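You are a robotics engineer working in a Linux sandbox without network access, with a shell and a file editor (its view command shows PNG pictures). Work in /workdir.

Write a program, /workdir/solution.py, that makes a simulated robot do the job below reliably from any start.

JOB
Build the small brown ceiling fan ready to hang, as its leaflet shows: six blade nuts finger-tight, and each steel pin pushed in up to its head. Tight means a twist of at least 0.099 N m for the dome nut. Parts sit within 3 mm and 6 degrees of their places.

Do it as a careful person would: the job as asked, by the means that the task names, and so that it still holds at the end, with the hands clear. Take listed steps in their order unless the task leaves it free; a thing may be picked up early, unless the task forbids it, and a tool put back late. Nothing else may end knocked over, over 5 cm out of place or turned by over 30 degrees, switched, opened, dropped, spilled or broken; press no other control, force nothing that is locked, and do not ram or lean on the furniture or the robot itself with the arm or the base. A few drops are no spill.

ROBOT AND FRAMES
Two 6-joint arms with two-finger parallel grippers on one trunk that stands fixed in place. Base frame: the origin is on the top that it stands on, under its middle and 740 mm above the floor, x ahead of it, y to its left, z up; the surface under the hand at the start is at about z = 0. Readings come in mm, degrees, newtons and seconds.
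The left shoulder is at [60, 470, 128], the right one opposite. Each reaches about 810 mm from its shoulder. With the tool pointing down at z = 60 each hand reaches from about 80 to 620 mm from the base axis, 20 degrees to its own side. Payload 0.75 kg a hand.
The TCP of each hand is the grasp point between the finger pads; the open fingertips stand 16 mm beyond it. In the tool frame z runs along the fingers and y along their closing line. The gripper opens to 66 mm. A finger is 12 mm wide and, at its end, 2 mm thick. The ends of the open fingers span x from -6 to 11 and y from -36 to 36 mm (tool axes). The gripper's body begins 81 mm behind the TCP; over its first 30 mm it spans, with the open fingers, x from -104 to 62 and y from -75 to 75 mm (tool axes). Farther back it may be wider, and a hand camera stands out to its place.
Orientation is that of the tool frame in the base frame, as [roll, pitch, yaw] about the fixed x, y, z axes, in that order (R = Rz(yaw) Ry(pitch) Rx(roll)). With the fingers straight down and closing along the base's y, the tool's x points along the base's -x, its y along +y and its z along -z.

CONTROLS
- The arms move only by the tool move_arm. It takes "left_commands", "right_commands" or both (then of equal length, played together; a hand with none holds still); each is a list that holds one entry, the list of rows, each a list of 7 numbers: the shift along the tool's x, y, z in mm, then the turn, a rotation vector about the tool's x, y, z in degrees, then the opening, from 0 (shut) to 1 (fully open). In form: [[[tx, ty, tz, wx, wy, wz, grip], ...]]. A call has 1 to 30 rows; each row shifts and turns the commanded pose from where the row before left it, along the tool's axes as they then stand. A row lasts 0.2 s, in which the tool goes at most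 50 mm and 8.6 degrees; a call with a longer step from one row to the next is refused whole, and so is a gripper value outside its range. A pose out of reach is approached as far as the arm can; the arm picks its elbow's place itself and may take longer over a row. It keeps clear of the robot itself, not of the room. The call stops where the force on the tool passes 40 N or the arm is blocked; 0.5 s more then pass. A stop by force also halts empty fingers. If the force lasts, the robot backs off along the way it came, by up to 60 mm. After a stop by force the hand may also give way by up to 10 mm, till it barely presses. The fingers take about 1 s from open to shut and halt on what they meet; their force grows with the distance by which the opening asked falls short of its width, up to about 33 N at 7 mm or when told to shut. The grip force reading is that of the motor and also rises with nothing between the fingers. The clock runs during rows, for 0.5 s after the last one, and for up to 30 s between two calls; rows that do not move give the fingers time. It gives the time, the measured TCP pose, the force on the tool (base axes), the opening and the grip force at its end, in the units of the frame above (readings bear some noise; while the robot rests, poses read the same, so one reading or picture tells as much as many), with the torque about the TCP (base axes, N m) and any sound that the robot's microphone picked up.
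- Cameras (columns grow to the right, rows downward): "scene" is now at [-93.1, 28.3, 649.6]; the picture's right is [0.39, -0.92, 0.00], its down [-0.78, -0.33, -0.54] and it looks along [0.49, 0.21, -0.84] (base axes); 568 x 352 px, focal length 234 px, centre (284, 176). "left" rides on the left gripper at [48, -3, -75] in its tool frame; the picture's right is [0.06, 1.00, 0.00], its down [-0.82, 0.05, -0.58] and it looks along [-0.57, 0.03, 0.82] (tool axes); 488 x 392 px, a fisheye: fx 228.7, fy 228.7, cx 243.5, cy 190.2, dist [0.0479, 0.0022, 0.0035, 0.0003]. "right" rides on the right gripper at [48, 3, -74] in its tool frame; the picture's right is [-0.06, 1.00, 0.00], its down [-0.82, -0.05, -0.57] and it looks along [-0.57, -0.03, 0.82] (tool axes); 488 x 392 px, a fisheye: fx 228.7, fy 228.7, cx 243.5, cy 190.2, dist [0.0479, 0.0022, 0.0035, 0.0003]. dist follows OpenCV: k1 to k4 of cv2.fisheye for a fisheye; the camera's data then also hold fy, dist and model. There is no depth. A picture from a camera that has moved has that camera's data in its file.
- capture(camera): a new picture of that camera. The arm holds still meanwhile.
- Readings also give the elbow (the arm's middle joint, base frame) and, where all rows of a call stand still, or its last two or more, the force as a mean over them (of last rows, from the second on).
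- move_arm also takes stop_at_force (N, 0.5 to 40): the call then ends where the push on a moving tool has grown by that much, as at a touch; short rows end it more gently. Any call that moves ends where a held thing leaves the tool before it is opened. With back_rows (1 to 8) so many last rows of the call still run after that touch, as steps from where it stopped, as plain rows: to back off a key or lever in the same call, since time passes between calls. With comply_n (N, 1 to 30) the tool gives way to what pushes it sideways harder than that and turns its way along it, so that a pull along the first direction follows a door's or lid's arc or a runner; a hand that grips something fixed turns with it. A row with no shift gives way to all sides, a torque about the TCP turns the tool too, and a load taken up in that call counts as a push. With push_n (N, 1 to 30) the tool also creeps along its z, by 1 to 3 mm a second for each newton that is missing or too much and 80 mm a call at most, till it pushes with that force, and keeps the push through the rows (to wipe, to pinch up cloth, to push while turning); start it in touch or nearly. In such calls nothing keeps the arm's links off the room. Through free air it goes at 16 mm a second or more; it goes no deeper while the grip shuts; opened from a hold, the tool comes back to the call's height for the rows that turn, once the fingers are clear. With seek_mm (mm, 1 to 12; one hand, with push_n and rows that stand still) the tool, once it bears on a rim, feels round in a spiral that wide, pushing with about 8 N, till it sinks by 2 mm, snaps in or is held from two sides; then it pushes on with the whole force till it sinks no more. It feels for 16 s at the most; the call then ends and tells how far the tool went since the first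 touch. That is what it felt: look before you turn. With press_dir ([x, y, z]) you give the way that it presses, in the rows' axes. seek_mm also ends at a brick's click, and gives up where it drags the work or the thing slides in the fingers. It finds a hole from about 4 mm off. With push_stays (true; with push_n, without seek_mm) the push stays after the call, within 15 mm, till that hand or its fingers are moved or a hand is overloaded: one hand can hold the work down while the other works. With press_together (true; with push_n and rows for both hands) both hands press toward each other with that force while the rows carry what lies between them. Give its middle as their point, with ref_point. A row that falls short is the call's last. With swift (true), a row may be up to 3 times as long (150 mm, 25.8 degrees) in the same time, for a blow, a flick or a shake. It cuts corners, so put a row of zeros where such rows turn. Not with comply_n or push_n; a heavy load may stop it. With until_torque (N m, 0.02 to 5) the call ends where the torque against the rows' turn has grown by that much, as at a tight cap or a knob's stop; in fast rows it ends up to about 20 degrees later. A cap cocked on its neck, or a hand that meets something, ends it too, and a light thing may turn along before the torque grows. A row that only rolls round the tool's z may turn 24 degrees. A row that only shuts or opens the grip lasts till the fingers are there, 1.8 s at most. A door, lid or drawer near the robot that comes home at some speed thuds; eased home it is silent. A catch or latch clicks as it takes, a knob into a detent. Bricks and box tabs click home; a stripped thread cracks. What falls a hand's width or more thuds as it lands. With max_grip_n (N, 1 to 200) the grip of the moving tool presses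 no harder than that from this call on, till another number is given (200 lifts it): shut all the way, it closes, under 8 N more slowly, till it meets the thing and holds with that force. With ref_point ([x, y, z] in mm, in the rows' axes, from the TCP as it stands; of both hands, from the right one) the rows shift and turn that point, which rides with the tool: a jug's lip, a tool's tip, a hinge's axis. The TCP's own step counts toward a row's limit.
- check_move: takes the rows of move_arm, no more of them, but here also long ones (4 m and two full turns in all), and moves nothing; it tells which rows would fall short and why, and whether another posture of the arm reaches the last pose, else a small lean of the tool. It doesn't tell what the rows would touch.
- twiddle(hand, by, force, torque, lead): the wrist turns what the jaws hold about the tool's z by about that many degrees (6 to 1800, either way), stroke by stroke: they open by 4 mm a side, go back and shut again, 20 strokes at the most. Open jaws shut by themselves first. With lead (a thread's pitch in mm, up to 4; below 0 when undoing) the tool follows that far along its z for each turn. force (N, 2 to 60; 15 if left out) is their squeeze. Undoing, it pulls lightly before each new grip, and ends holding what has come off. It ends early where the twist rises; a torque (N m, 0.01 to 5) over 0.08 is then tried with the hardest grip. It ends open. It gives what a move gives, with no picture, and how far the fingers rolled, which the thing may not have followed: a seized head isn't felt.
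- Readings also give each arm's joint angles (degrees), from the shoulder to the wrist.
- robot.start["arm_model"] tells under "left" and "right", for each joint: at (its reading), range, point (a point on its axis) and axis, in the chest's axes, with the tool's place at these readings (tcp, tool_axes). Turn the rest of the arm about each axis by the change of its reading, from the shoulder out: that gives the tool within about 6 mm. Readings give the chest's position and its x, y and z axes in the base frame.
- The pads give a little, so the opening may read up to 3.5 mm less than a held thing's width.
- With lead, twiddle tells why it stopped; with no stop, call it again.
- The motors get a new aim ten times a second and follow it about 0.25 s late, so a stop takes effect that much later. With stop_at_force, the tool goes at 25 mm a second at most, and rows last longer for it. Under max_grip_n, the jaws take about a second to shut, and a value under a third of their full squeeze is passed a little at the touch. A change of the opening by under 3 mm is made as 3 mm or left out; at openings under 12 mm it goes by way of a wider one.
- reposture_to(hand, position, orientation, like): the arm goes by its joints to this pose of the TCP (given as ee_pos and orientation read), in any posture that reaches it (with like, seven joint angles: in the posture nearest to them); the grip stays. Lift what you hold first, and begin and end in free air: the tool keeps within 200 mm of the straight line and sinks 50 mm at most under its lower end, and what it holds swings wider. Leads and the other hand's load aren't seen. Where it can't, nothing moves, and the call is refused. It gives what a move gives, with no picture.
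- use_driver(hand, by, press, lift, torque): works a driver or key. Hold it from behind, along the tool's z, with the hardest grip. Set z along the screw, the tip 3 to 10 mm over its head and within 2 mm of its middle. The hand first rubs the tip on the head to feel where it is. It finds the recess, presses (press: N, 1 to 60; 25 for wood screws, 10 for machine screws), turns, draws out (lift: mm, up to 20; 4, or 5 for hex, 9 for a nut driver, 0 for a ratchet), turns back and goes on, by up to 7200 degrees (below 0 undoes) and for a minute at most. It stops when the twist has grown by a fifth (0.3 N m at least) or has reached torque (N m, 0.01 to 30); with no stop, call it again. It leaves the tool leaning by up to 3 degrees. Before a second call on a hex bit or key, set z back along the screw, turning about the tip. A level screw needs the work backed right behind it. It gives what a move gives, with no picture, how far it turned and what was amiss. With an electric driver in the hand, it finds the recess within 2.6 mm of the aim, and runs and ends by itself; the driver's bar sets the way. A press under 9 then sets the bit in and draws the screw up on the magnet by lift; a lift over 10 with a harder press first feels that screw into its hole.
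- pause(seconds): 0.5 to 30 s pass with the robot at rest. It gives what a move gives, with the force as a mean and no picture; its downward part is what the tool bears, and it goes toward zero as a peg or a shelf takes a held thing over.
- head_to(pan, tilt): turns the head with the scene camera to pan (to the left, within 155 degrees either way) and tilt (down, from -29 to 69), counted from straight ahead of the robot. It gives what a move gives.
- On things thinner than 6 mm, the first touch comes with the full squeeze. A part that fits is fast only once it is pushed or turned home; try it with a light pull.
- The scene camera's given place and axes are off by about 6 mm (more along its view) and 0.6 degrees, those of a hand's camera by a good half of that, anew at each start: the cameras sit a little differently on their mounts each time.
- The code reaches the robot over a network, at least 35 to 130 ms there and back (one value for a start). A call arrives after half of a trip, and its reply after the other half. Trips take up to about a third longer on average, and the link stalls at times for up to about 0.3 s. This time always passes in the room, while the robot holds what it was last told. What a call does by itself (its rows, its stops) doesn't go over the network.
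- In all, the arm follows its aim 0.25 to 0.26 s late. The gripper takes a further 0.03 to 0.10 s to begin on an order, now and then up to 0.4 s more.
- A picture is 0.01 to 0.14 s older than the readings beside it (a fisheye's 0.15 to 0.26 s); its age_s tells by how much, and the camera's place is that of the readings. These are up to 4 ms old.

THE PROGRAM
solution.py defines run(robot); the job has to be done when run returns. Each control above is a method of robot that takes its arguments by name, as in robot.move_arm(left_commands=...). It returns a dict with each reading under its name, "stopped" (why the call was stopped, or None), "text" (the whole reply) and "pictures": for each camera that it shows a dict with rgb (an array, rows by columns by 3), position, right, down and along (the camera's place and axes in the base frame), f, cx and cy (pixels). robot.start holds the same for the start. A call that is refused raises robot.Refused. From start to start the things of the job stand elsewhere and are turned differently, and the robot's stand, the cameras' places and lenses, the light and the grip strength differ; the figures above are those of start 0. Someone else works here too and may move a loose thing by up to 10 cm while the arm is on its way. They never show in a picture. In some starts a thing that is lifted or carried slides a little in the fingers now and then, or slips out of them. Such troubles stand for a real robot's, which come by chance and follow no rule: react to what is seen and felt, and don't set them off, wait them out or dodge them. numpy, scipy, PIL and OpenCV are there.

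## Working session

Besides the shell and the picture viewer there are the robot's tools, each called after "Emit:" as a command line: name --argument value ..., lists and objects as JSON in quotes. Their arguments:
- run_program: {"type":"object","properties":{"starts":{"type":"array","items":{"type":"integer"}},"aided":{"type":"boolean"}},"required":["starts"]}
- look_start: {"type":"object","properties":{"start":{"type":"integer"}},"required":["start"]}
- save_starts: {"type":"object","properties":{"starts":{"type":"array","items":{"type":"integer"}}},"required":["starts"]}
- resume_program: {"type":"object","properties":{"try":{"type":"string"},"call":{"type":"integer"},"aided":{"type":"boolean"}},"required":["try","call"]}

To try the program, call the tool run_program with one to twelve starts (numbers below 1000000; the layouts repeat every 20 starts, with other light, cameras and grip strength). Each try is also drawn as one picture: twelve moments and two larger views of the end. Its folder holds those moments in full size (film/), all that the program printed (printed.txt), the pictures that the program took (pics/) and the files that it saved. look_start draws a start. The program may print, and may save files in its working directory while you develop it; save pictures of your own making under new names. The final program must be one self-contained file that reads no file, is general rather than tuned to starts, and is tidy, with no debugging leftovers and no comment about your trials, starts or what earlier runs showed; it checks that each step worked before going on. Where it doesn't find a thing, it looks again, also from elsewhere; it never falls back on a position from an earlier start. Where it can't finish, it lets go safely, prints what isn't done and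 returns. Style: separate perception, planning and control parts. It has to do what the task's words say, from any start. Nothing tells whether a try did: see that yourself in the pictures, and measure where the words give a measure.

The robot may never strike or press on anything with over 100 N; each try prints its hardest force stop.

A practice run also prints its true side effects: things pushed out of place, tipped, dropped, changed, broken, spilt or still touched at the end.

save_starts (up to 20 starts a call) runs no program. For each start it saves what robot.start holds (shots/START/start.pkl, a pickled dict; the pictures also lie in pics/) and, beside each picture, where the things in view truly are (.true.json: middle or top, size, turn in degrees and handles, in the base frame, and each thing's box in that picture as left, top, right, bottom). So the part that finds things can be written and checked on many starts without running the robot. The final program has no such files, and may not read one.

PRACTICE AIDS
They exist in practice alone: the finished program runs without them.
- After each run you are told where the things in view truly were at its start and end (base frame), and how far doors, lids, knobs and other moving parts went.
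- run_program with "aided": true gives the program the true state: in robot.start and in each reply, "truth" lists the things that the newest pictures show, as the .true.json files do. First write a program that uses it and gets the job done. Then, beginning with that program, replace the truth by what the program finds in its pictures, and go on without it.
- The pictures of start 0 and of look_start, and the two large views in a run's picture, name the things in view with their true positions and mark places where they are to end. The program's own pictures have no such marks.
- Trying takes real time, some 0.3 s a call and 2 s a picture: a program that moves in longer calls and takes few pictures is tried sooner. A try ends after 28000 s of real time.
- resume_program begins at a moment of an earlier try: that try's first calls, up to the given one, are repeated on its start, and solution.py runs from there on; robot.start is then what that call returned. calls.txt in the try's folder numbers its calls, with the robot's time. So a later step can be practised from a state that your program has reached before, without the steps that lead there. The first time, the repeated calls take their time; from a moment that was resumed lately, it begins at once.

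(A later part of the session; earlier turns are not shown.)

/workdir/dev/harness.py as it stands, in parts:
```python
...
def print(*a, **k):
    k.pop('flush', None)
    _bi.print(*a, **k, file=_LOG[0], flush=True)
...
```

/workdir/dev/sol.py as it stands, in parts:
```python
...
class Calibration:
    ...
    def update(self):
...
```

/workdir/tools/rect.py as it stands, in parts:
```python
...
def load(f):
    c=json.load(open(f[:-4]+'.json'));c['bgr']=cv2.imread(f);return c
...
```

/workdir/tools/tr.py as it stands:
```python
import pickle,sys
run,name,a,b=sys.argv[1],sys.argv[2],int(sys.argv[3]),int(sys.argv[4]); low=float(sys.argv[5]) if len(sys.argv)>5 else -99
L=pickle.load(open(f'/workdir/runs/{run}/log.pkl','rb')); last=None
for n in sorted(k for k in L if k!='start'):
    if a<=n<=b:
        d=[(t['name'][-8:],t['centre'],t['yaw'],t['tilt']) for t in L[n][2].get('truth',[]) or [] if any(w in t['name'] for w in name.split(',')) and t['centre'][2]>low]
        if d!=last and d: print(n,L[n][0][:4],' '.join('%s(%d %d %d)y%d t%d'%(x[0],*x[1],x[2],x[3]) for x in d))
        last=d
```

View /workdir/view/a.png

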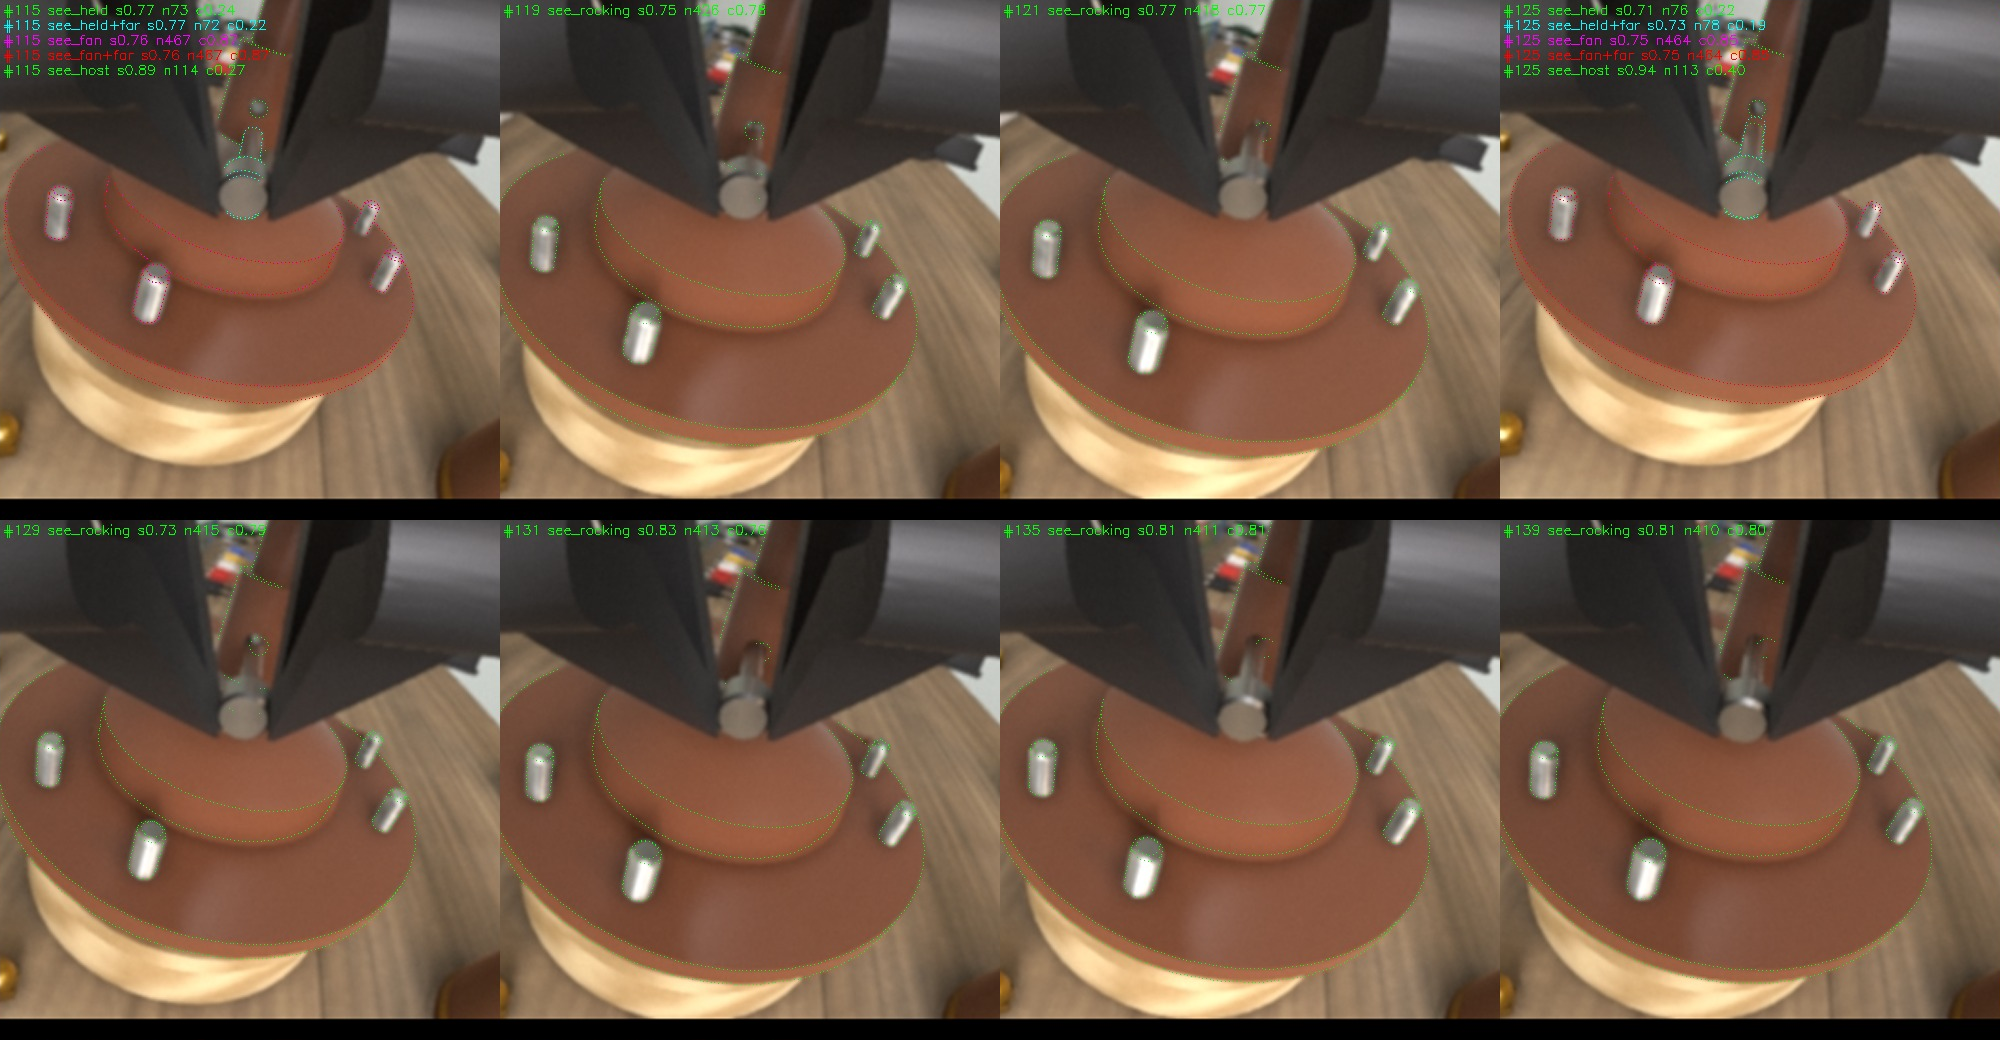

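```bash
cd /workdir && cat > tools/tw.py <<'EOF'
import pickle,sys,re
run=sys.argv[1]
L=pickle.load(open(f'/workdir/runs/{run}/log.pkl','rb')); last=None
marks={}
for l in open(f'/workdir/runs/{run}/log.txt'):
    m=re.match(r'> (\w+) .*@(\d+)',l)
    if m and m[1] in ('mount','pinch','insert_pin','insert','reseat','align','take','put'): marks.setdefault(int(m[2]),[]).append(m[1]+(l.split()[2] if m[1]=='mount' else ''))
out=[]
for n in sorted(k for k in L if k!='start'):
    T=L[n][2].get('truth',[]) or []
    d={}
    for t in T:
        x,y,z=t['centre']
        if abs(x-335)<6 and abs(y-150)<6:
            if 'rod' in t['name'] and z<210: d['R']=(t['yaw']+180)%180-90
            if 'shackle' in t['name'] and z<310: d['S']=(t['yaw']+180)%180-90
            if 'pin' in t['name'] and z>100: d['P%d'%(round(z/5)*5)]=(t['yaw']+90)%180-90
    last=last or {}
    ch={k:v for k,v in d.items() if last.get(k)!=v}
    last.update(d)
    if ch: out.append('%d:'%n+','.join('%s%+d'%kv for kv in ch.items()))
    if n in marks: out.append(('\n' if any('mount' in m for m in marks[n]) else '')+'['+' '.join(marks[n])+']')
print(' '.join(out))
EOF
for s in 38 39 43; do echo "--- $s"; python tools/tw.py 031_start$s; done
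```

```text
--- 38

[mountrod#9] [take] [insert align] 69:R+0 
[mountpin#10 take] [insert_pin align] 93:R-2 95:R-3 96:R-4 97:R-3 101:R-2 [pinch] 114:R-3 116:P125+0 117:R-4,P125-1 118:P125+4 119:P125+5 120:P125-1 
[mountbell take] [insert align] 141:P125-2 143:P125-1 
[mounttrim take] [insert align] 172:P125-2 173:P125-1 
[mountcup take] [insert align] 192:P125-2 194:P125-1 
[mountshackle#14 take] [insert align] 221:P125+0,S+0 223:P125-1 
[mountpin#15 take] [insert_pin align] 247:P125-2 248:P125-1 249:P125-2 252:P125-1 253:P125-2 256:P125-1 [pinch] 266:P125+0,S-1 267:P125-1,S-2 268:S-3 269:P285-1 270:S-4,P285-6 271:S-7,P285-14 272:R-6,S-11,P285-13 273:P125-4,P285-10 [pinch] 284:P125-3,P285-11 285:R-7,P125-4,S-13,P285-17 286:P125-3 287:P125-5,S-12,P285-10 
[mountreel#16 take] [insert align] 310:S-11,P285-9 312:P285-8 314:P285-9 
[mountpin#17 take] [insert_pin align] 338:P125-11,P285-3 341:P125-5,P285-9 [align] 348:P125-12,P285-2 350:P125-11 351:P125-5,P285-9 [align] 361:P125-11,P285-3 364:P125-5,P285-9 [align] 373:P125-10,P285-4 376:P125-5,P285-9 [align] 386:P125-11,P285-3 389:P125-5,P285-9 [align] 400:P125-10,P285-4 403:P125-5,P285-9 
[mountpin#17 insert_pin align] 414:P125-11,P285-3 417:P125-5,P285-9 [align] 424:P125-11,P285-3 427:P125-5,P285-9 [align] 434:P125-10,P285-4 437:P125-5,P285-9 [align] 441:P125-6,P285-8 444:P125-13 447:P125-5,P285-9 [align] 456:P285-8 457:P125-9,P285-5 458:P125-10,P285-4 460:P125-7,P285-7 461:P125-10,S-10,P285-4 462:P125-11,P285-3 463:P125-12,P285-1 465:P125-6,P285-7 466:P125-8,P285-5 467:P125-6,S-7 468:P285-3 470:S-6,P285+3 471:P125-5,P285-5 [pinch] 480:S-7 482:P320-5 483:P125-6,S-8,P285-4 484:P285-12,P320-13 485:P125-1,S-9,P285-21 486:P125-2,P285-12 487:P285-9 [pinch] 493:P285-19 494:P125-3,P285-8 495:S-11,P285-9 496:P125-4,P320-10 497:P125-5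,P285-15,P320-17 498:P125-6,P285-16 499:P125-4,S-12,P285-22,P320-20 500:P125-5,P285-10,P320-12 
[mountpin#15] [pinch] 508:P125-4 509:P125-5 510:S-13,P285-13,P320-16 511:R-9,P125-4,S-15,P285-23,P320-26 512:S-16,P285-24,P320-29 513:R-8,S-13,P285-11,P320-14
--- 39

[mountrod#9] [take] [insert align] 72:R+0 
[mountpin#10 take] [insert_pin align] [pinch] 115:R-1 116:R-3,P125-1 118:P125+2 119:P125+5 120:P125+1 121:P125-1 
[mountbell take] [insert align] 
[mounttrim take] [insert align] 164:P125+0 168:P125-1 170:P125+0 171:P125-1 
[mountcup take] [insert align] 190:P125+1 194:P125+0 197:P125-1 
[mountshackle#14 take] [insert align] 217:P125-2 219:P125-1 221:P125+1,S+0 223:P125+2 224:P125-1 
[mountpin#15 take] [insert_pin align] 246:S-1 248:P125-3 249:P125-1 252:P125-3 253:P125-1 256:P125+0 257:P125-1 [pinch] 266:P125+0 267:S-2 269:P125-1,P285-2 270:S-3,P285+0 271:S-7,P285+4 272:P125+0 273:S-1,P285+0 
[mountreel#16 take] [insert align] 297:P285+3 300:P285+0 [align] 308:P285+1 310:P285+4 312:P125+1,P285+3 313:P125+0,P285+0 
[mountpin#17 take] [insert_pin align] 337:P125-5,P285-4 340:P125+0,P285+0 [align] 347:P125-3,P285-2 349:P125+0,P285+0 350:P125-2,S+0,P285-1 351:P125-1,P285+0 353:P125-3,P285-2 354:P125+0,P285+0 357:P285+1 [pinch] 370:S-2,P285-1 371:S-3 372:P320-1 373:P125-1,P285-2 374:P285+1,P320-4 375:P125+0,P285+4,P320-7 376:P285-1,P320-2 
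[mountpin#15] [pinch] 388:P125+1,S-4,P285+1,P320-5 389:P125+0,P285-1,P320-3 390:P320-4 391:P125+1,P285+0,P320-5 392:S-5,P285+1,P320-9 393:P125-1,S-10,P285+2,P320-21 394:R-7,P125-2,S-13,P285-6,P320-17 395:P125-5,P285-10,P320-13 [pinch] 402:P125-4,P285-9,P320-14 403:P320-15 404:P320-14 405:P285-10 406:P125-5,P285-7,P320-17 407:P125-3,P285-2,P320-23 408:S-14,P285-3,P320-25 409:P125-12,S-13,P285-12,P320-12 410:R-6,P125-4,S-8,P285-6,P320-8 
[mountpin#17] [pinch] 418:S-9,P285-5,P320-10 419:S-10,P285-6 420:S-11,P285-8 421:P320-11 422:P285-4,P320-10 423:P125-6,S-12,P285-2,P320-13 424:P125-5,P285-1 425:P285-9,P320-10
--- 43

[mountrod#9] [take] [insert align] 97:R+3 
[mountpin#10 take] [insert_pin align] 128:R+2 [pinch] 145:R+1 147:P125+0 148:P125+1 149:P125+5 151:P125+0 
[mountbell take] [insert align] 174:R+0,P125-3 177:P125-2 178:P125-1 
[mounttrim take] [insert align] 199:P125-2 203:P125-5 206:P125+0 [reseat take] 213:R+1,P125-1 214:P125+0 215:P125-2 217:P125+0 [reseat take] 229:P125-1 233:P125+0 
[mountcup take] [insert align] 253:P125+1 255:P125+3 256:P125+0 
[mountshackle#14 take] [insert align] 276:P125+1 279:P125+0 [align] 291:P125+1,S+1 293:P125+0,S+0 
[mountpin#15 take] [insert_pin align] 318:P125-7 321:P125+0,S+1 [align] 333:S+0 336:S-1 339:P125+1 340:P125+0 [pinch] 354:R+0,S-2 356:S-3,P285-4 357:S-4,P285-8 358:R-1,P125-1,S-7,P285-12 359:P285-13 360:P125-2,S-6,P285-4 
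[mountreel#16 take] [insert align] 382:P125-1,P285-11 383:P285-12 384:P285-13 385:P125-2,P285-5 [align] 393:P125-1 394:P125-2,P285-4 [align] 402:P285-5 406:P125+0,S-7 408:P285-6 409:P125-2,P285-4 
[mountpin#17 take] [insert_pin align] 440:P285+5 441:P285-4 442:P285-2 444:P125-3,P285+5 446:P125-2,P285-1 448:P125-1,P285+4 449:P125-2,S-6,P285-5 [pinch] 459:S-7 461:P285-9,P320-8 462:P125-1,P285-10,P320-11 463:R-2,P125-3,S-8,P285-14,P320-15 464:P125-4 465:P125-2,P285-6,P320-7 
[mountpin#15] [pinch] 474:P320-8 475:P125-1,P285-7,P320-9 477:P125-2 478:R-3,P125-1,S-9,P285-13,P320-15 479:R-8,P125-3,S-14,P285-17,P320-19 480:P125+0,P285-18,P320-22 481:R-7,P125-6,S-13,P285-12,P320-15 482:P125-5,P320-14 [pinch] 489:P285-11 490:S-12,P285-10 491:P285-17,P320-20 492:P285-11,P320-13 493:S-13,P285-17,P320-22 494:R-9,P125-6,S-15,P285-22,P320-25 495:S-16,P285-23,P320-27 496:R-8,P125-4,S-10,P285-8,P320-10
```

```bash
cd /workdir && sed -n '1,/^class Joint/p' src/g_grasps.py
```

```text
# ======================================================================================
# Planning: how to hold a part so that it can be taken at one place and left at another
# ======================================================================================

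APPROACH, LAYING_AREA = 45.0, (90, 560, -160, 515)
SQUEEZE = {NUT: 10, REEL: 15}
PINCHED, PINCH_WIDE, PINCH_EDGE, PINCH_TILT = 38.0, FULL_OPENING - 10, 7.0, 9.0


class Grasp:
    """A way to hold a part whose width between the pads is known.

    The tool has a yaw and a lean in the part's frame, and a spin about its own z. The point lies depth beyond its TCP
    and pad along its x. A grasp that does not mount is good for moving the part on the table only.
    """

    def __init__(self, point, yaw, lean, depth, width, cost, mounts=True, pad=4.0, slack=12.0, spin=0.0):
        self.point, self.T = point, pose(point, pointing(yaw, lean)) @ turn(z=spin) @ shift(-pad, 0, -depth)
        self.width, self.opening, self.cost, self.mounts = width, width + slack, cost, mounts


def tips_over(height, lean):
    """The height of the fingertips' middle when their lower corner is at that height."""
    return height + 5.2 * abs(np.sin(np.radians(lean)))


def both_ways(*leans):
    return [sign * lean for lean in leans for sign in (1, -1)]


GRASPS = {
    BLADE: [Grasp((50, 0, tips_over(3, lean)), yaw, lean, 16, 21, abs(lean) / 30 + yaw / 180, yaw == 0, slack=16)
            for yaw in (0, 180) for lean in [0] + both_ways(10, 20, 30)],
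    NUT: [Grasp((0, 0, 1.8), 0, 0, 16, 13, 0, pad=0)]
    + [Grasp((0, 0, tips_over(1.2, lean)), 0, lean, 14.5, 14.2, 0.3 + abs(lean) / 100, False, slack=7)
       for lean in (10, 20, 25, 30, 35, 42, 49, 55, -20, -35, -45)],
    ROD: [Grasp((0, 0, 170), 90, lean, 6, 20, abs(lean - 12) / 40) for lean in (0, 12, 24)],
    PIN: [Grasp((1.5, 0, -5), 0, lean, 16, 12.5, cost, slack=10) for lean, cost in ((120, 0), (126, 0), (133, 1))],
    BELL: [Grasp((0, 0, 60.5), 0, lean, 9, 34, abs(lean - 60) / 40 if lean > 0 else 0.8)
           for lean in (52, 60, 68, -48, -56)]
    + [Grasp((0, 0, tips_over(54, lean)), 0, lean, 16, 34, 0.3, False) for lean in (0, 25)],
    RING: [Grasp((0, 0, 8), 0, lean, 13, 36, abs(lean - 54) / 40) for lean in (44, 50, 54, 57)]
    + [Grasp((0, 0, tips_over(1.5, lean)), 0, lean, 16, 36, 0.3, False) for lean in (0, 25, -25)],
    CUP: [Grasp((8 * np.sign(lean), side * 42, 44), 0, lean, 16, 4, abs(lean - 45) / 40 if lean > 0 else 0.8)
          for side in (-1, 1) for lean in (35, 45, 55, -40)]
    + [Grasp((0, 42, 41), 0, 0, 16, 4, 0.3, False)],
    SHACKLE: [Grasp((0, 0, 50), 0, lean, 9, 28, abs(lean - 35) / 40, abs(lean) > 15)
              for lean in (0, 25, 35, 45, 55, -25, -40)],
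    REEL: [Grasp((0, 0, 0), 0, lean, 11, 30, abs(lean - 55) / 80) for lean in (45, 55, 65, -46, -60)],
}


def rescue_grasps(height, yaws, depth, width, leans=(), slack=12.0):
    """Grasps for a part that lies on its side: from above, leaning either way."""
    return [Grasp((0, 0, height), yaw, lean, depth, width, 1 + abs(abs(lean) - 90) / 60, False, slack=slack)
            for yaw in yaws for lean in both_ways(65, 90, 115) + list(leans)]


GRASPS[NUT] += rescue_grasps(5, [0], 14, 14.2, both_ways(77, 103), 7)
GRASPS[NUT] += [Grasp((0, 0, 7.5), 0, 90, 13.5, 15, 1.5, False, slack=7, spin=spin) for spin in (90, -90)]
GRASPS[ROD] += [grasp for z in (65, 90, 115) for grasp in rescue_grasps(z, [90], 11, 20, (50, -45), 10)]
GRASPS[PIN] += rescue_grasps(-5, [0], 14, 12.5, slack=9) + rescue_grasps(20, [0], 14.5, 6, slack=10)
GRASPS[RING] += rescue_grasps(6, [0], 10, 36)
GRASPS[SHACKLE] += rescue_grasps(22, [0, 90], 10, 28, (45, 55, -42), 10)
GRASPS[REEL] += rescue_grasps(0, [0], 11, 30, (0, 25, -25))


class Place:
    """A pose at which a part is taken or left; turns about its z by the period do as well (0: by any angle).

    The way leads out of a fit, in the room's axes. A part that lies free has none.
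    """

    def __init__(self, T, period, way=None):
        self.T, self.period, self.way = T, period, way


class Stance:
    """A grasp at a place: the poses of part and tool, the way out for the two, and the way back for the hand alone."""

    def __init__(self, grasp, T, way, back, cost):
        self.grasp, self.T, self.tool, self.way, self.back, self.cost = grasp, T, T @ grasp.T, way, back, cost


def reachable_stances(planner, kind, place, grasp, near):
    points, margins = hand_skin(grasp.opening)
    step = 5 if kind is NUT and place.period and not grasp.mounts else place.period or 15
    for flip, angle in itertools.product((0, 180) if kind is REEL else (0,), np.arange(0, 360, step)):
        T = place.T @ turn(x=flip) @ turn(z=angle)
        tool = T @ grasp.T
        roll = abs(angle_between(tool[:3, 1], EZ) - 90)
        if tool[2, 2] > 0 or place.way is None and roll > 8 or (apply(tool, points)[:, 2] - margins).min() < -1.5:
            continue
        up, rear = APPROACH * EZ, -APPROACH * tool[:3, 2]
        ways = [(up, rear), (up, up), (3 * EZ + rear, rear)] if place.way is None else [(place.way, rear)]
        for rank, (way, back) in enumerate(ways[:1 if tool[2, 2] < -0.999 else 3]):
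            postures = [planner.posture(moved(tool, step)) for step in (0 * way, way, back)]
            if all(q is not None for q in postures):
                cost = np.mean([planner.strain(q) for q in postures]) * 2 + planner.length(postures[0], near) / 1500
                yield Stance(grasp, T, way, back, cost + roll / 30 + 0.3 * rank)


def best_stance(planner, kind, places, grasp, obstacles, near, carrying=True):
    """The cheapest stance with a free way for the open hand and for the loaded one, or None."""
    best, load = None, apply(inv(grasp.T), kind.skin)
    options = [s for place in places for s in reachable_stances(planner, kind, place, grasp, near)]
    for s in sorted(options, key=lambda s: s.cost):
        if best and s.cost >= best.cost:
            break
        away = moved(s.tool, s.way)
        gap = planner.least_gap([s.tool, moved(s.tool, s.back)], obstacles, grasp.opening)
        if gap >= 0:
            gap = min(gap, planner.least_gap([s.tool, away], obstacles, grasp.width))
        loaded = [blend(s.tool, away, 0.2), away] if places[0].way is None and kind is not ROD else [away]
        if gap >= 0 and (not carrying or planner.least_gap(loaded, obstacles, grasp.width, load) >= 0):
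            s.cost += 2 * ramp(gap, 8, 0) ** 2
            best = s if best is None or s.cost < best.cost else best
    return best


def plan_transfer(planner, kind, start, ends, obstacles, near):
    """The stances in which to take a part and to leave it at one of the ends, or None."""
    best, least = None, np.inf
    for grasp in sorted(GRASPS[kind], key=lambda g: g.cost):
        if grasp.cost + 0.5 < least and (grasp.mounts or ends[0].way is None):
            first = best_stance(planner, kind, [start], grasp, obstacles, near)
            last = first and best_stance(planner, kind, ends, grasp, obstacles, planner.posture(first.tool))
            if last and grasp.cost + first.cost + last.cost < least:
                best, least = (first, last), grasp.cost + first.cost + last.cost
    return best


def stances_at(planner, kind, places, obstacles, near, grasps=None):
    """The best stance for each grasp that can be had at one of the places."""
    for grasp in GRASPS[kind] if grasps is None else grasps:
        options = (best_stance(planner, kind, [place], grasp, obstacles, near) for place in places)
        yield from itertools.islice(filter(None, options), 1)


def ways_to_take(planner, thing, obstacles, near):
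    return stances_at(planner, thing.kind, [Place(thing.T, thing.kind.period)], obstacles, near)


def plan_shove(planner, thing, obstacles, length=60.0):
    """How the shut fingertips can push a part into the open: the tool's first pose and its way, or None."""
    skin, itself, options = apply(thing.T, thing.kind.skin), Obstacles(lumps_of([thing])), []
    for way in drum((1, 0), sides=24):
        gaps = [obstacles.gap(skin + s * way, np.zeros(len(skin)), 40, False) for s in np.linspace(0, length, 9)]
        if min(gaps) > min(gaps[0] - 1, 2) and lies_in(thing.middle + length * way, LAYING_AREA):
            options.append((gaps[-1], way))
    for _, way in sorted(options, key=lambda option: -option[0]):
        for lean, yaw, behind in itertools.product((0, 20, 35, 50), range(0, 360, 30), (6, 12)):
            tips = thing.middle - way * (((thing.middle - skin) @ way).max() + behind)
            tips[2] = tips_over(max(skin[:, 2].min(), 0) + 0.2 * np.ptp(skin[:, 2]), lean) + 1
            tool = pose(tips, pointing(heading(way) + yaw, lean)) @ shift(-4, 0, -FINGERTIP)
            path = [tool @ shift(z=-APPROACH), tool, moved(tool, (length + behind) * way)]
            if (planner.least_gap(path[:2], itself, 0) > 0
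                    and planner.least_gap(path + [path[2] @ shift(z=-APPROACH)], obstacles, 0) > 0):
                return tool, (length + behind) * way
    return None


def pinching(bore, attitude, edge, width):
    """The tool's pose for a pinch of that width, with the far fingertip that short of a bore's line.

    The tool is tilted, so that the near finger covers the pin's head while the far one lets its point pass.
    """
    R = pointing(*attitude)
    side = np.sign(R[1, 1])
    far = bore @ pose((0, -14, 0), R) @ shift(z=-edge)
    return far @ turn(x=side * PINCH_TILT) @ shift(-4.4, side * width / 2, -FINGERTIP)


def pinch_attitude(planner, bore, obstacles):
    """The yaw and lean in which to pinch a pin, with the camera looking down on it if that can be had."""
    costs = {}
    for attitude in [(180, -lean) for lean in (25, 35, 45, 55)] + [(0, lean) for lean in (0, 15, 30, 40, 50)]:
        tools = [pinching(bore, attitude, PINCH_EDGE + back, PINCH_WIDE) for back in (0, APPROACH)]
        gap = min(planner.least_gap(tools, obstacles, FULL_OPENING),
                  planner.least_gap([pinching(bore, attitude, PINCH_EDGE, PINCHED)], obstacles, PINCHED + 18))
        if gap >= 0:
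            strain = sum(planner.strain(planner.posture(tool)) for tool in tools)
            costs[attitude] = strain + abs(attitude[1] + 35) / 100 + ramp(gap, 4, 0)
    if not costs:
        raise Trouble("the pin cannot be reached to press it home")
    return min(costs, key=costs.get)


def lies_in(point, area):
    return area[0] < point[0] < area[1] and area[2] < point[1] < area[3]


def free_spots(kind, rest, lumps, near, area=LAYING_AREA, cell=5.0):
    """Places at which a part may be laid down in a resting pose, the roomiest first."""
    low = np.array(area[::2])
    grid = np.ones(((np.array(area[1::2]) - low) / cell).astype(int)[::-1], np.uint8)
    grid[[0, -1]] = grid[:, [0, -1]] = 0
    for lump, T in lumps:
        if apply(T, lump.corners)[:, 2].min() < 130:
            blank(grid, (apply(T, lump.corners)[:, :2] - low) / cell, 1)
    clearance = cell * cv2.distanceTransform(grid, cv2.DIST_L2, 5)
    points = brick(np.arange(area[0], area[1], 10), np.arange(area[2], area[3], 10), [0])
    lying, scores = tilt_of(rest) > 45, []
    period = kind.period if kind.period > 60 or lying else 0
    yaws = range(-135, 181, 45) if lying else (0, -25, 25, -50, 50, -90, 90) if period else (0,)
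    for yaw in yaws:
        outline = thinned(apply(turn(z=yaw) @ rest, kind.skin)[:, :2], 12)
        gaps = lookup(clearance, (points[:, None, :2] + outline - low) / cell).min(1)
        score = np.minimum(gaps, 60) - np.linalg.norm(points[:, :2] - near[:2], axis=1) / 25 - abs(yaw) / (40 if lying else 10)
        scores.append(np.where(gaps > 10, score, -np.inf))
    scores = np.array(scores)
    while np.isfinite(scores.max()):
        i, k = np.unravel_index(scores.argmax(), scores.shape)
        yield Place(pose(points[k]) @ turn(z=yaws[i]) @ rest, period)
        scores[i, np.linalg.norm(points - points[k], axis=1) < 35] = -np.inf


class Joint:
```

```bash
cd /workdir && python - <<'EOF'
import pickle
L=pickle.load(open('runs/031_start45/log.pkl','rb'))
k=[k for k in L if k!='start' and L[k][0]=='capture'][5]
print(L[k][2].keys())
EOF
grep -v "^detect" runs/031_start45/log.txt | sed -n '/set_nut nut#7/,/trouble/p' | cut -c1-190 | head -40;  python tools/tr.py 031_start45 nut 200 222 60 | cut -c1-250
echo; grep -v "^detect" runs/031_start43/log.txt | sed -n '/mount trim/,/== done trim/p' | cut -c1-150 | grep -v "see_fan\|settle"; python tools/tr.py 031_start43 ring 195 235 100 | cut -c1-250
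```

```text
dict_keys(['stopped', 'text', 'taken', 'truth', 'pictures'])
> set_nut nut#7   @205
   settle 2 calls -> 0.23
> advance left  [0. 0. 1.] 5.60  @209
< advance 8.24
   @210  tool [388.8  204.85 102.97] width 12.2 gripF 23.5 F [-1.4, 2.4, 14.0] Tq [0.18, 0.1, -0.02] bias [-0.05  0.18 -0.25 -0.15  0.08 -0.05]
   settle 2 calls -> 0.35
> advance left  [0. 0. 1.] 5.60  @214
< advance 8.19
   @215  tool [390.15 202.89 102.92] width 12.2 gripF 23.7 F [-0.4, 0.2, 9.1] Tq [0.05, 0.06, -0.01] bias [-0.05  0.19 -0.34 -0.15  0.17 -0.05]
> turn_in nut#7  @215
   #217 see_held s0.85 n55 c0.56  moved(tool axes) [-1.    0.05  0.22  0.23 -0.04 -0.04]
   #217 see_fan s0.76 n327 c0.11  moved(tool axes) [ 0.11  2.86 -0.02  0.04  0.28  1.34]
   #217 see_fan+far s0.83 n330 c0.18  moved(tool axes) [-1.87  0.32  0.16  0.01  0.34  4.24]
   #219 see_held s0.79 n59 c0.46  moved(tool axes) [ 0.01 -0.    0.32 -0.15 -1.01  0.12]
   #219 see_held+far s0.87 n67 c0.75  moved(tool axes) [ -2.73   0.11   2.72  -0.33 -15.48  -0.2 ]
   #219 see_fan s0.48 n253 c0.22  moved(tool axes) [ 0.74 -1.79 -0.67  0.02 -0.3   1.61]
   #219 see_fan+far s0.82 n263 c0.66  moved(tool axes) [ 6.77  8.   -0.75  0.3  -0.3   9.48]
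< turn_in [-11.47  12.3    2.34]
> advance left  [0. 0. 1.] 34.00  @221
< advance 32.98
   @222  tool [378.18 199.72 129.74] width 12.2 gripF 24.1 F [0.9, -0.5, -3.1] Tq [-0.1, -0.1, -0.01] bias [-0.05  0.19 -0.34 -0.15  0.17 -0.05]
> align left nut#7 motor(331,161,69)   @223
trouble: the nut has slid in the fingers
> set_nut nut#7   @248
   settle 1 calls -> 0.63
> advance left  [0. 0. 1.] 5.60  @251
< advance 8.86
   @252  tool [396.7  195.28 103.48] width 12.2 gripF 24.0 F [-3.5, 1.6, 9.5] Tq [0.06, 0.24, 0.0] bias [ 0.05  0.37 -0.67 -0.06  0.1  -0.22]
> turn_in nut#7  @252
   #254 see_held s0.86 n57 c0.60  moved(tool axes) [ 0.22 -0.08 -0.41  0.28 -0.34  0.35]
   #254 see_fan s0.83 n262 c0.29  moved(tool axes) [-1.7   0.36  0.17 -0.26  0.82  0.08]
   #256 see_held s0.90 n58 c0.63  moved(tool axes) [-0.41  0.07 -0.3   0.11  0.3   0.11]
   #256 see_fan s0.83 n247 c0.71  moved(tool axes) [ 0.44  1.43 -0.28  0.15 -0.35  0.01]
< turn_in [ 0.37 -0.41  7.53]
> sight_nut nut#7  @257
   #259 see_fan s0.87 n328 c0.40  moved(tool axes) [ 0.66 -0.16 -0.59  0.1  -0.46  0.3 ]
   #259 sight_nut s0.85 n118 c0.72  moved(tool axes) [-0.32  0.    0.13  0.18  0.1  -3.33]
< sight_nut  6.97
     truth dome nut [260.0, 150.0, 94.0] yaw 48.0 tilt 1
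     truth dome nut [271.0, 193.0, 94.0] yaw -7.0 tilt 1
200 capt dome nut(266 172 93)y5 t0 dome nut(350 80 93)y7 t0 dome nut(388 102 93)y-168 t0
202 move dome nut(266 172 93)y5 t0 dome nut(350 80 93)y7 t0 dome nut(388 102 93)y-168 t0 dome nut(406 199 171)y163 t0
203 move dome nut(266 172 93)y5 t0 dome nut(350 80 93)y7 t0 dome nut(388 102 93)y-168 t0 dome nut(389 200 191)y-159 t0
204 move dome nut(266 172 93)y5 t0 dome nut(350 80 93)y7 t0 dome nut(388 102 93)y-168 t0 dome nut(389 200 118)y-159 t1
205 capt dome nut(266 128 93)y61 t0 dome nut(266 172 93)y5 t0 dome nut(350 80 93)y7 t0 dome nut(388 102 93)y-168 t0 dome nut(389 200 118)y-159 t1
206 move dome nut(266 128 93)y61 t0 dome nut(266 172 93)y5 t0 dome nut(350 80 93)y7 t0 dome nut(388 102 93)y-168 t0 dome nut(389 200 103)y-159 t1
207 move dome nut(266 128 93)y61 t0 dome nut(266 172 93)y5 t0 dome nut(350 80 93)y7 t0 dome nut(388 102 93)y-168 t0 dome nut(388 200 97)y-160 t1
208 move dome nut(266 128 93)y61 t0 dome nut(266 172 93)y5 t0 dome nut(350 80 93)y7 t0 dome nut(388 102 93)y-168 t0 dome nut(388 198 96)y-159 t1
209 move dome nut(266 128 93)y61 t0 dome nut(266 172 93)y5 t0 dome nut(350 80 93)y7 t0 dome nut(388 102 93)y-168 t0 dome nut(388 198 98)y-159 t1
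210 move dome nut(266 128 93)y62 t0 dome nut(266 172 93)y6 t0 dome nut(350 80 93)y7 t0 dome nut(388 102 93)y-167 t0 dome nut(388 199 94)y-159 t0
211 move dome nut(266 127 93)y63 t0 dome nut(265 172 93)y7 t0 dome nut(351 81 93)y8 t0 dome nut(389 104 93)y-166 t0 dome nut(388 198 102)y-160 t0
212 move dome nut(266 127 93)y63 t0 dome nut(265 172 93)y7 t0 dome nut(351 81 93)y8 t0 dome nut(389 104 93)y-166 t0 dome nut(388 197 97)y-159 t0
214 move dome nut(266 127 93)y63 t0 dome nut(265 172 93)y7 t0 dome nut(351 81 93)y8 t0 dome nut(389 104 93)y-166 t0 dome nut(389 198 98)y-160 t1
215 move dome nut(266 127 93)y63 t0 dome nut(265 172 93)y7 t0 dome nut(351 81 93)y8 t0 dome nut(389 104 93)y-166 t0 dome nut(389 197 95)y-159 t9
216 move dome nut(263 137 93)y58 t0 dome nut(267 181 93)y3 t0 dome nut(343 82 93)y4 t0 dome nut(383 101 93)y-170 t0 dome nut(383 189 95)y88 t13
217 capt dome nut(267 181 93)y3 t0 dome nut(343 82 93)y4 t0 dome nut(383 101 93)y-170 t0 dome nut(383 189 95)y88 t13
218 move dome nut(270 194 94)y-7 t1 dome nut(329 84 93)y-6 t1 dome nut(372 96 92)y-180 t1 dome nut(392 204 92)y-97 t13
219 capt dome nut(270 194 94)y-7 t1 dome nut(329 84 93)y-6 t1 dome nut(372 96 92)y-180 t1
220 move dome nut(271 194 95)y-7 t1 dome nut(330 84 93)y-6 t1 dome nut(373 96 93)y-180 t1
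221 move dome nut(271 193 94)y-7 t1 dome nut(330 84 93)y-6 t1 dome nut(373 96 92)y180 t1
222 move dome nut(271 193 94)y-7 t1 dome nut(330 83 93)y-6 t1 dome nut(372 96 93)y180 t1

> mount trim ring#12  @180
> take left trim ring(380,254,6) lean43/h-150  @180
   #183 see_loose s0.89 n115 c0.00  moved(tool axes) [-0.43 -0.07  0.25 -0.21  0.21  0.21]
   #190 see_held s0.88 n80 c0.00  moved(tool axes) [-0.14 -0.62  0.44  1.17  1.6  -1.52]
   @190 held tool [385.32 257.76  64.96] width 34.7 gripF 33.0 F [0.6, -0.2, -2.6] Tq [-0.07, -0.11, 0.08] bias [ 0.   -0.03  0.07  0.    0.06 -0.06]
     hold [ 0.06 -0.65 -0.57  1.18  1.57 -1.53]
     truth trim ring [378.0, 256.0, 51.0] yaw -91.0 tilt 0
> insert left trim ring#12 rod(336,147,205)   @190
> align left trim ring#12 rod(336,147,205)   @190
   #194 see_held s0.94 n76 c0.00  moved(tool axes) [-0.09 -0.02  0.08  0.08 -0.28 -0.1 ]
   #194 see_host s0.85 n180 c0.71  moved(tool axes) [ 1.36 -0.44 -3.72  0.29 -1.1   0.46]
> advance left  [0. 0. 1.] 131.00  @198
< advance 131.29
   @199  tool [341.64 153.32 315.42] width 34.7 gripF 32.7 F [6.1, -2.4, 2.0] Tq [0.1, 0.07, -0.09] bias [-0.12  0.1  -0.26  0.14  0.21 -0.13]
   #200 see_held s0.95 n72 c0.00  moved(tool axes) [0.   0.02 0.   0.03 0.   0.02]
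> advance left  [0. 0. 1.] 122.00  @200
< advance 122.67
   @201  tool [341.61 153.38 306.79] width 34.7 gripF 33.1 F [3.3, -2.4, 0.4] Tq [0.14, 0.06, -0.06] bias [-0.12  0.1  -0.26  0.14  0.21 -0.13]
   #202 see_held s0.94 n78 c0.00  moved(tool axes) [-0.04  0.02  0.14 -0.01  0.07  0.1 ]
> advance left  [0. 0. 1.] -2.50  @202
< advance 0.71
   @203  tool [341.5  153.11 184.82] width 34.7 gripF 33.2 F [-1.9, 4.1, 8.1] Tq [0.24, 0.2, -0.15] bias [-0.12  0.1  -0.26  0.14  0.21 -0.13]
   #204 see_held s0.83 n65 c0.00  moved(tool axes) [-0.2  -0.02 -0.01 -0.12  1.1   0.19]
> inspect trim ring#12  @207
   #208 see_host s0.96 n255 c0.75  moved(tool axes) [ 2.29 -2.02  0.08 -1.45 -0.82 -1.45]
> measure trim ring#12    @208
   #208 measure s0.94 n77 c0.00  moved(tool axes) [-2.47  0.22 -1.98  0.15  0.7  -0.12]
< measure [ 0.15  0.35  2.8   0.7  -0.21  0.  ]
< inspect [ 0.15  0.35  2.8   0.7  -0.21  0.  ]
> reseat trim ring#12 [ 0.15  0.35  2.8   0.7  -0.21  0.  ]  @208
> take left trim ring(336,148,171) lean53/h-120  @208
   @213 held tool [341.06 155.07 186.27] width 34.7 gripF 33.2 F [1.4, -0.1, 1.4] Tq [0.14, -0.07, -0.01] bias [0. 0. 0. 0. 0. 0.]
     hold [1.08 0.   1.07 0.   0.27 0.  ]
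     truth trim ring [336.0, 149.0, 170.0] yaw -62.0 tilt 0
> advance left  [0. 0. 1.] -2.50  @214
< advance 2.81
   @215  tool [341.52 154.91 186.05] width 34.7 gripF 33.3 F [-0.9, 2.7, 10.0] Tq [0.11, 0.16, -0.16] bias [0. 0. 0. 0. 0. 0.]
> inspect trim ring#12  @218
   #219 see_host s0.98 n240 c0.79  moved(tool axes) [ 1.35 -1.61 -0.2  -1.59 -0.2  -1.32]
> measure trim ring#12    @219
   #219 measure s0.92 n74 c0.00  moved(tool axes) [-1.05  0.97 -2.24  0.3  -0.71 -0.45]
< measure [ 0.83  0.32  2.6  -0.32  0.84 -0.  ]
< inspect [ 0.83  0.32  2.6  -0.32  0.84 -0.  ]
> reseat trim ring#12 [ 0.83  0.32  2.6  -0.32  0.84 -0.  ]  @219
> take left trim ring(337,148,171) lean54/h-119  @219
   @229 held tool [341.92 155.   185.54] width 34.7 gripF 32.5 F [3.3, 0.5, 3.6] Tq [0.08, 0.05, -0.14] bias [0. 0. 0. 0. 0. 0.]
     hold [1.13 0.   0.49 0.   0.49 0.  ]
     truth trim ring [336.0, 149.0, 170.0] yaw -61.0 tilt 0
> advance left  [0. 0. 1.] -2.50  @230
< advance 2.75
   @231  tool [342.14 154.91 185.63] width 34.7 gripF 33.1 F [-5.9, 5.1, 10.4] Tq [0.12, 0.0, 0.05] bias [0. 0. 0. 0. 0. 0.]
> inspect trim ring#12  @234
   #235 see_host s0.98 n238 c0.79  moved(tool axes) [ 1.45 -2.   -0.19 -2.21 -0.3  -1.75]
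> measure trim ring#12    @235
   #235 measure s0.94 n72 c0.00  moved(tool axes) [-1.35  0.72 -1.74  0.17 -0.55 -0.25]
< measure [ 0.54 -0.04  2.46 -0.31  0.55  0.  ]
< inspect [ 0.54 -0.04  2.46 -0.31  0.55  0.  ]
     truth trim ring [335.0, 149.0, 170.0] yaw -61.0 tilt 0
== done trim ring#12  call 235  t 408  cpu 37  wall {'reposture_to': 1, 'move_arm': 287, 'capture': 91}
195 move rim ring(337 150 319)y-62 t3
196 move rim ring(336 150 311)y-62 t3
197 move rim ring(336 150 313)y-62 t4
198 move rim ring(337 149 310)y-62 t3
199 move rim ring(337 149 302)y-62 t3
201 move rim ring(337 149 294)y-62 t4
203 move rim ring(337 149 171)y-61 t2
206 move rim ring(335 150 170)y-61 t0
213 move rim ring(336 149 170)y-62 t0
214 move rim ring(335 150 170)y-62 t1
215 move rim ring(336 149 170)y-62 t1
217 move rim ring(335 149 170)y-62 t0
229 move rim ring(336 149 170)y-61 t0
231 move rim ring(336 149 170)y-61 t1
232 move rim ring(336 149 171)y-61 t1
233 move rim ring(335 149 170)y-61 t0
```

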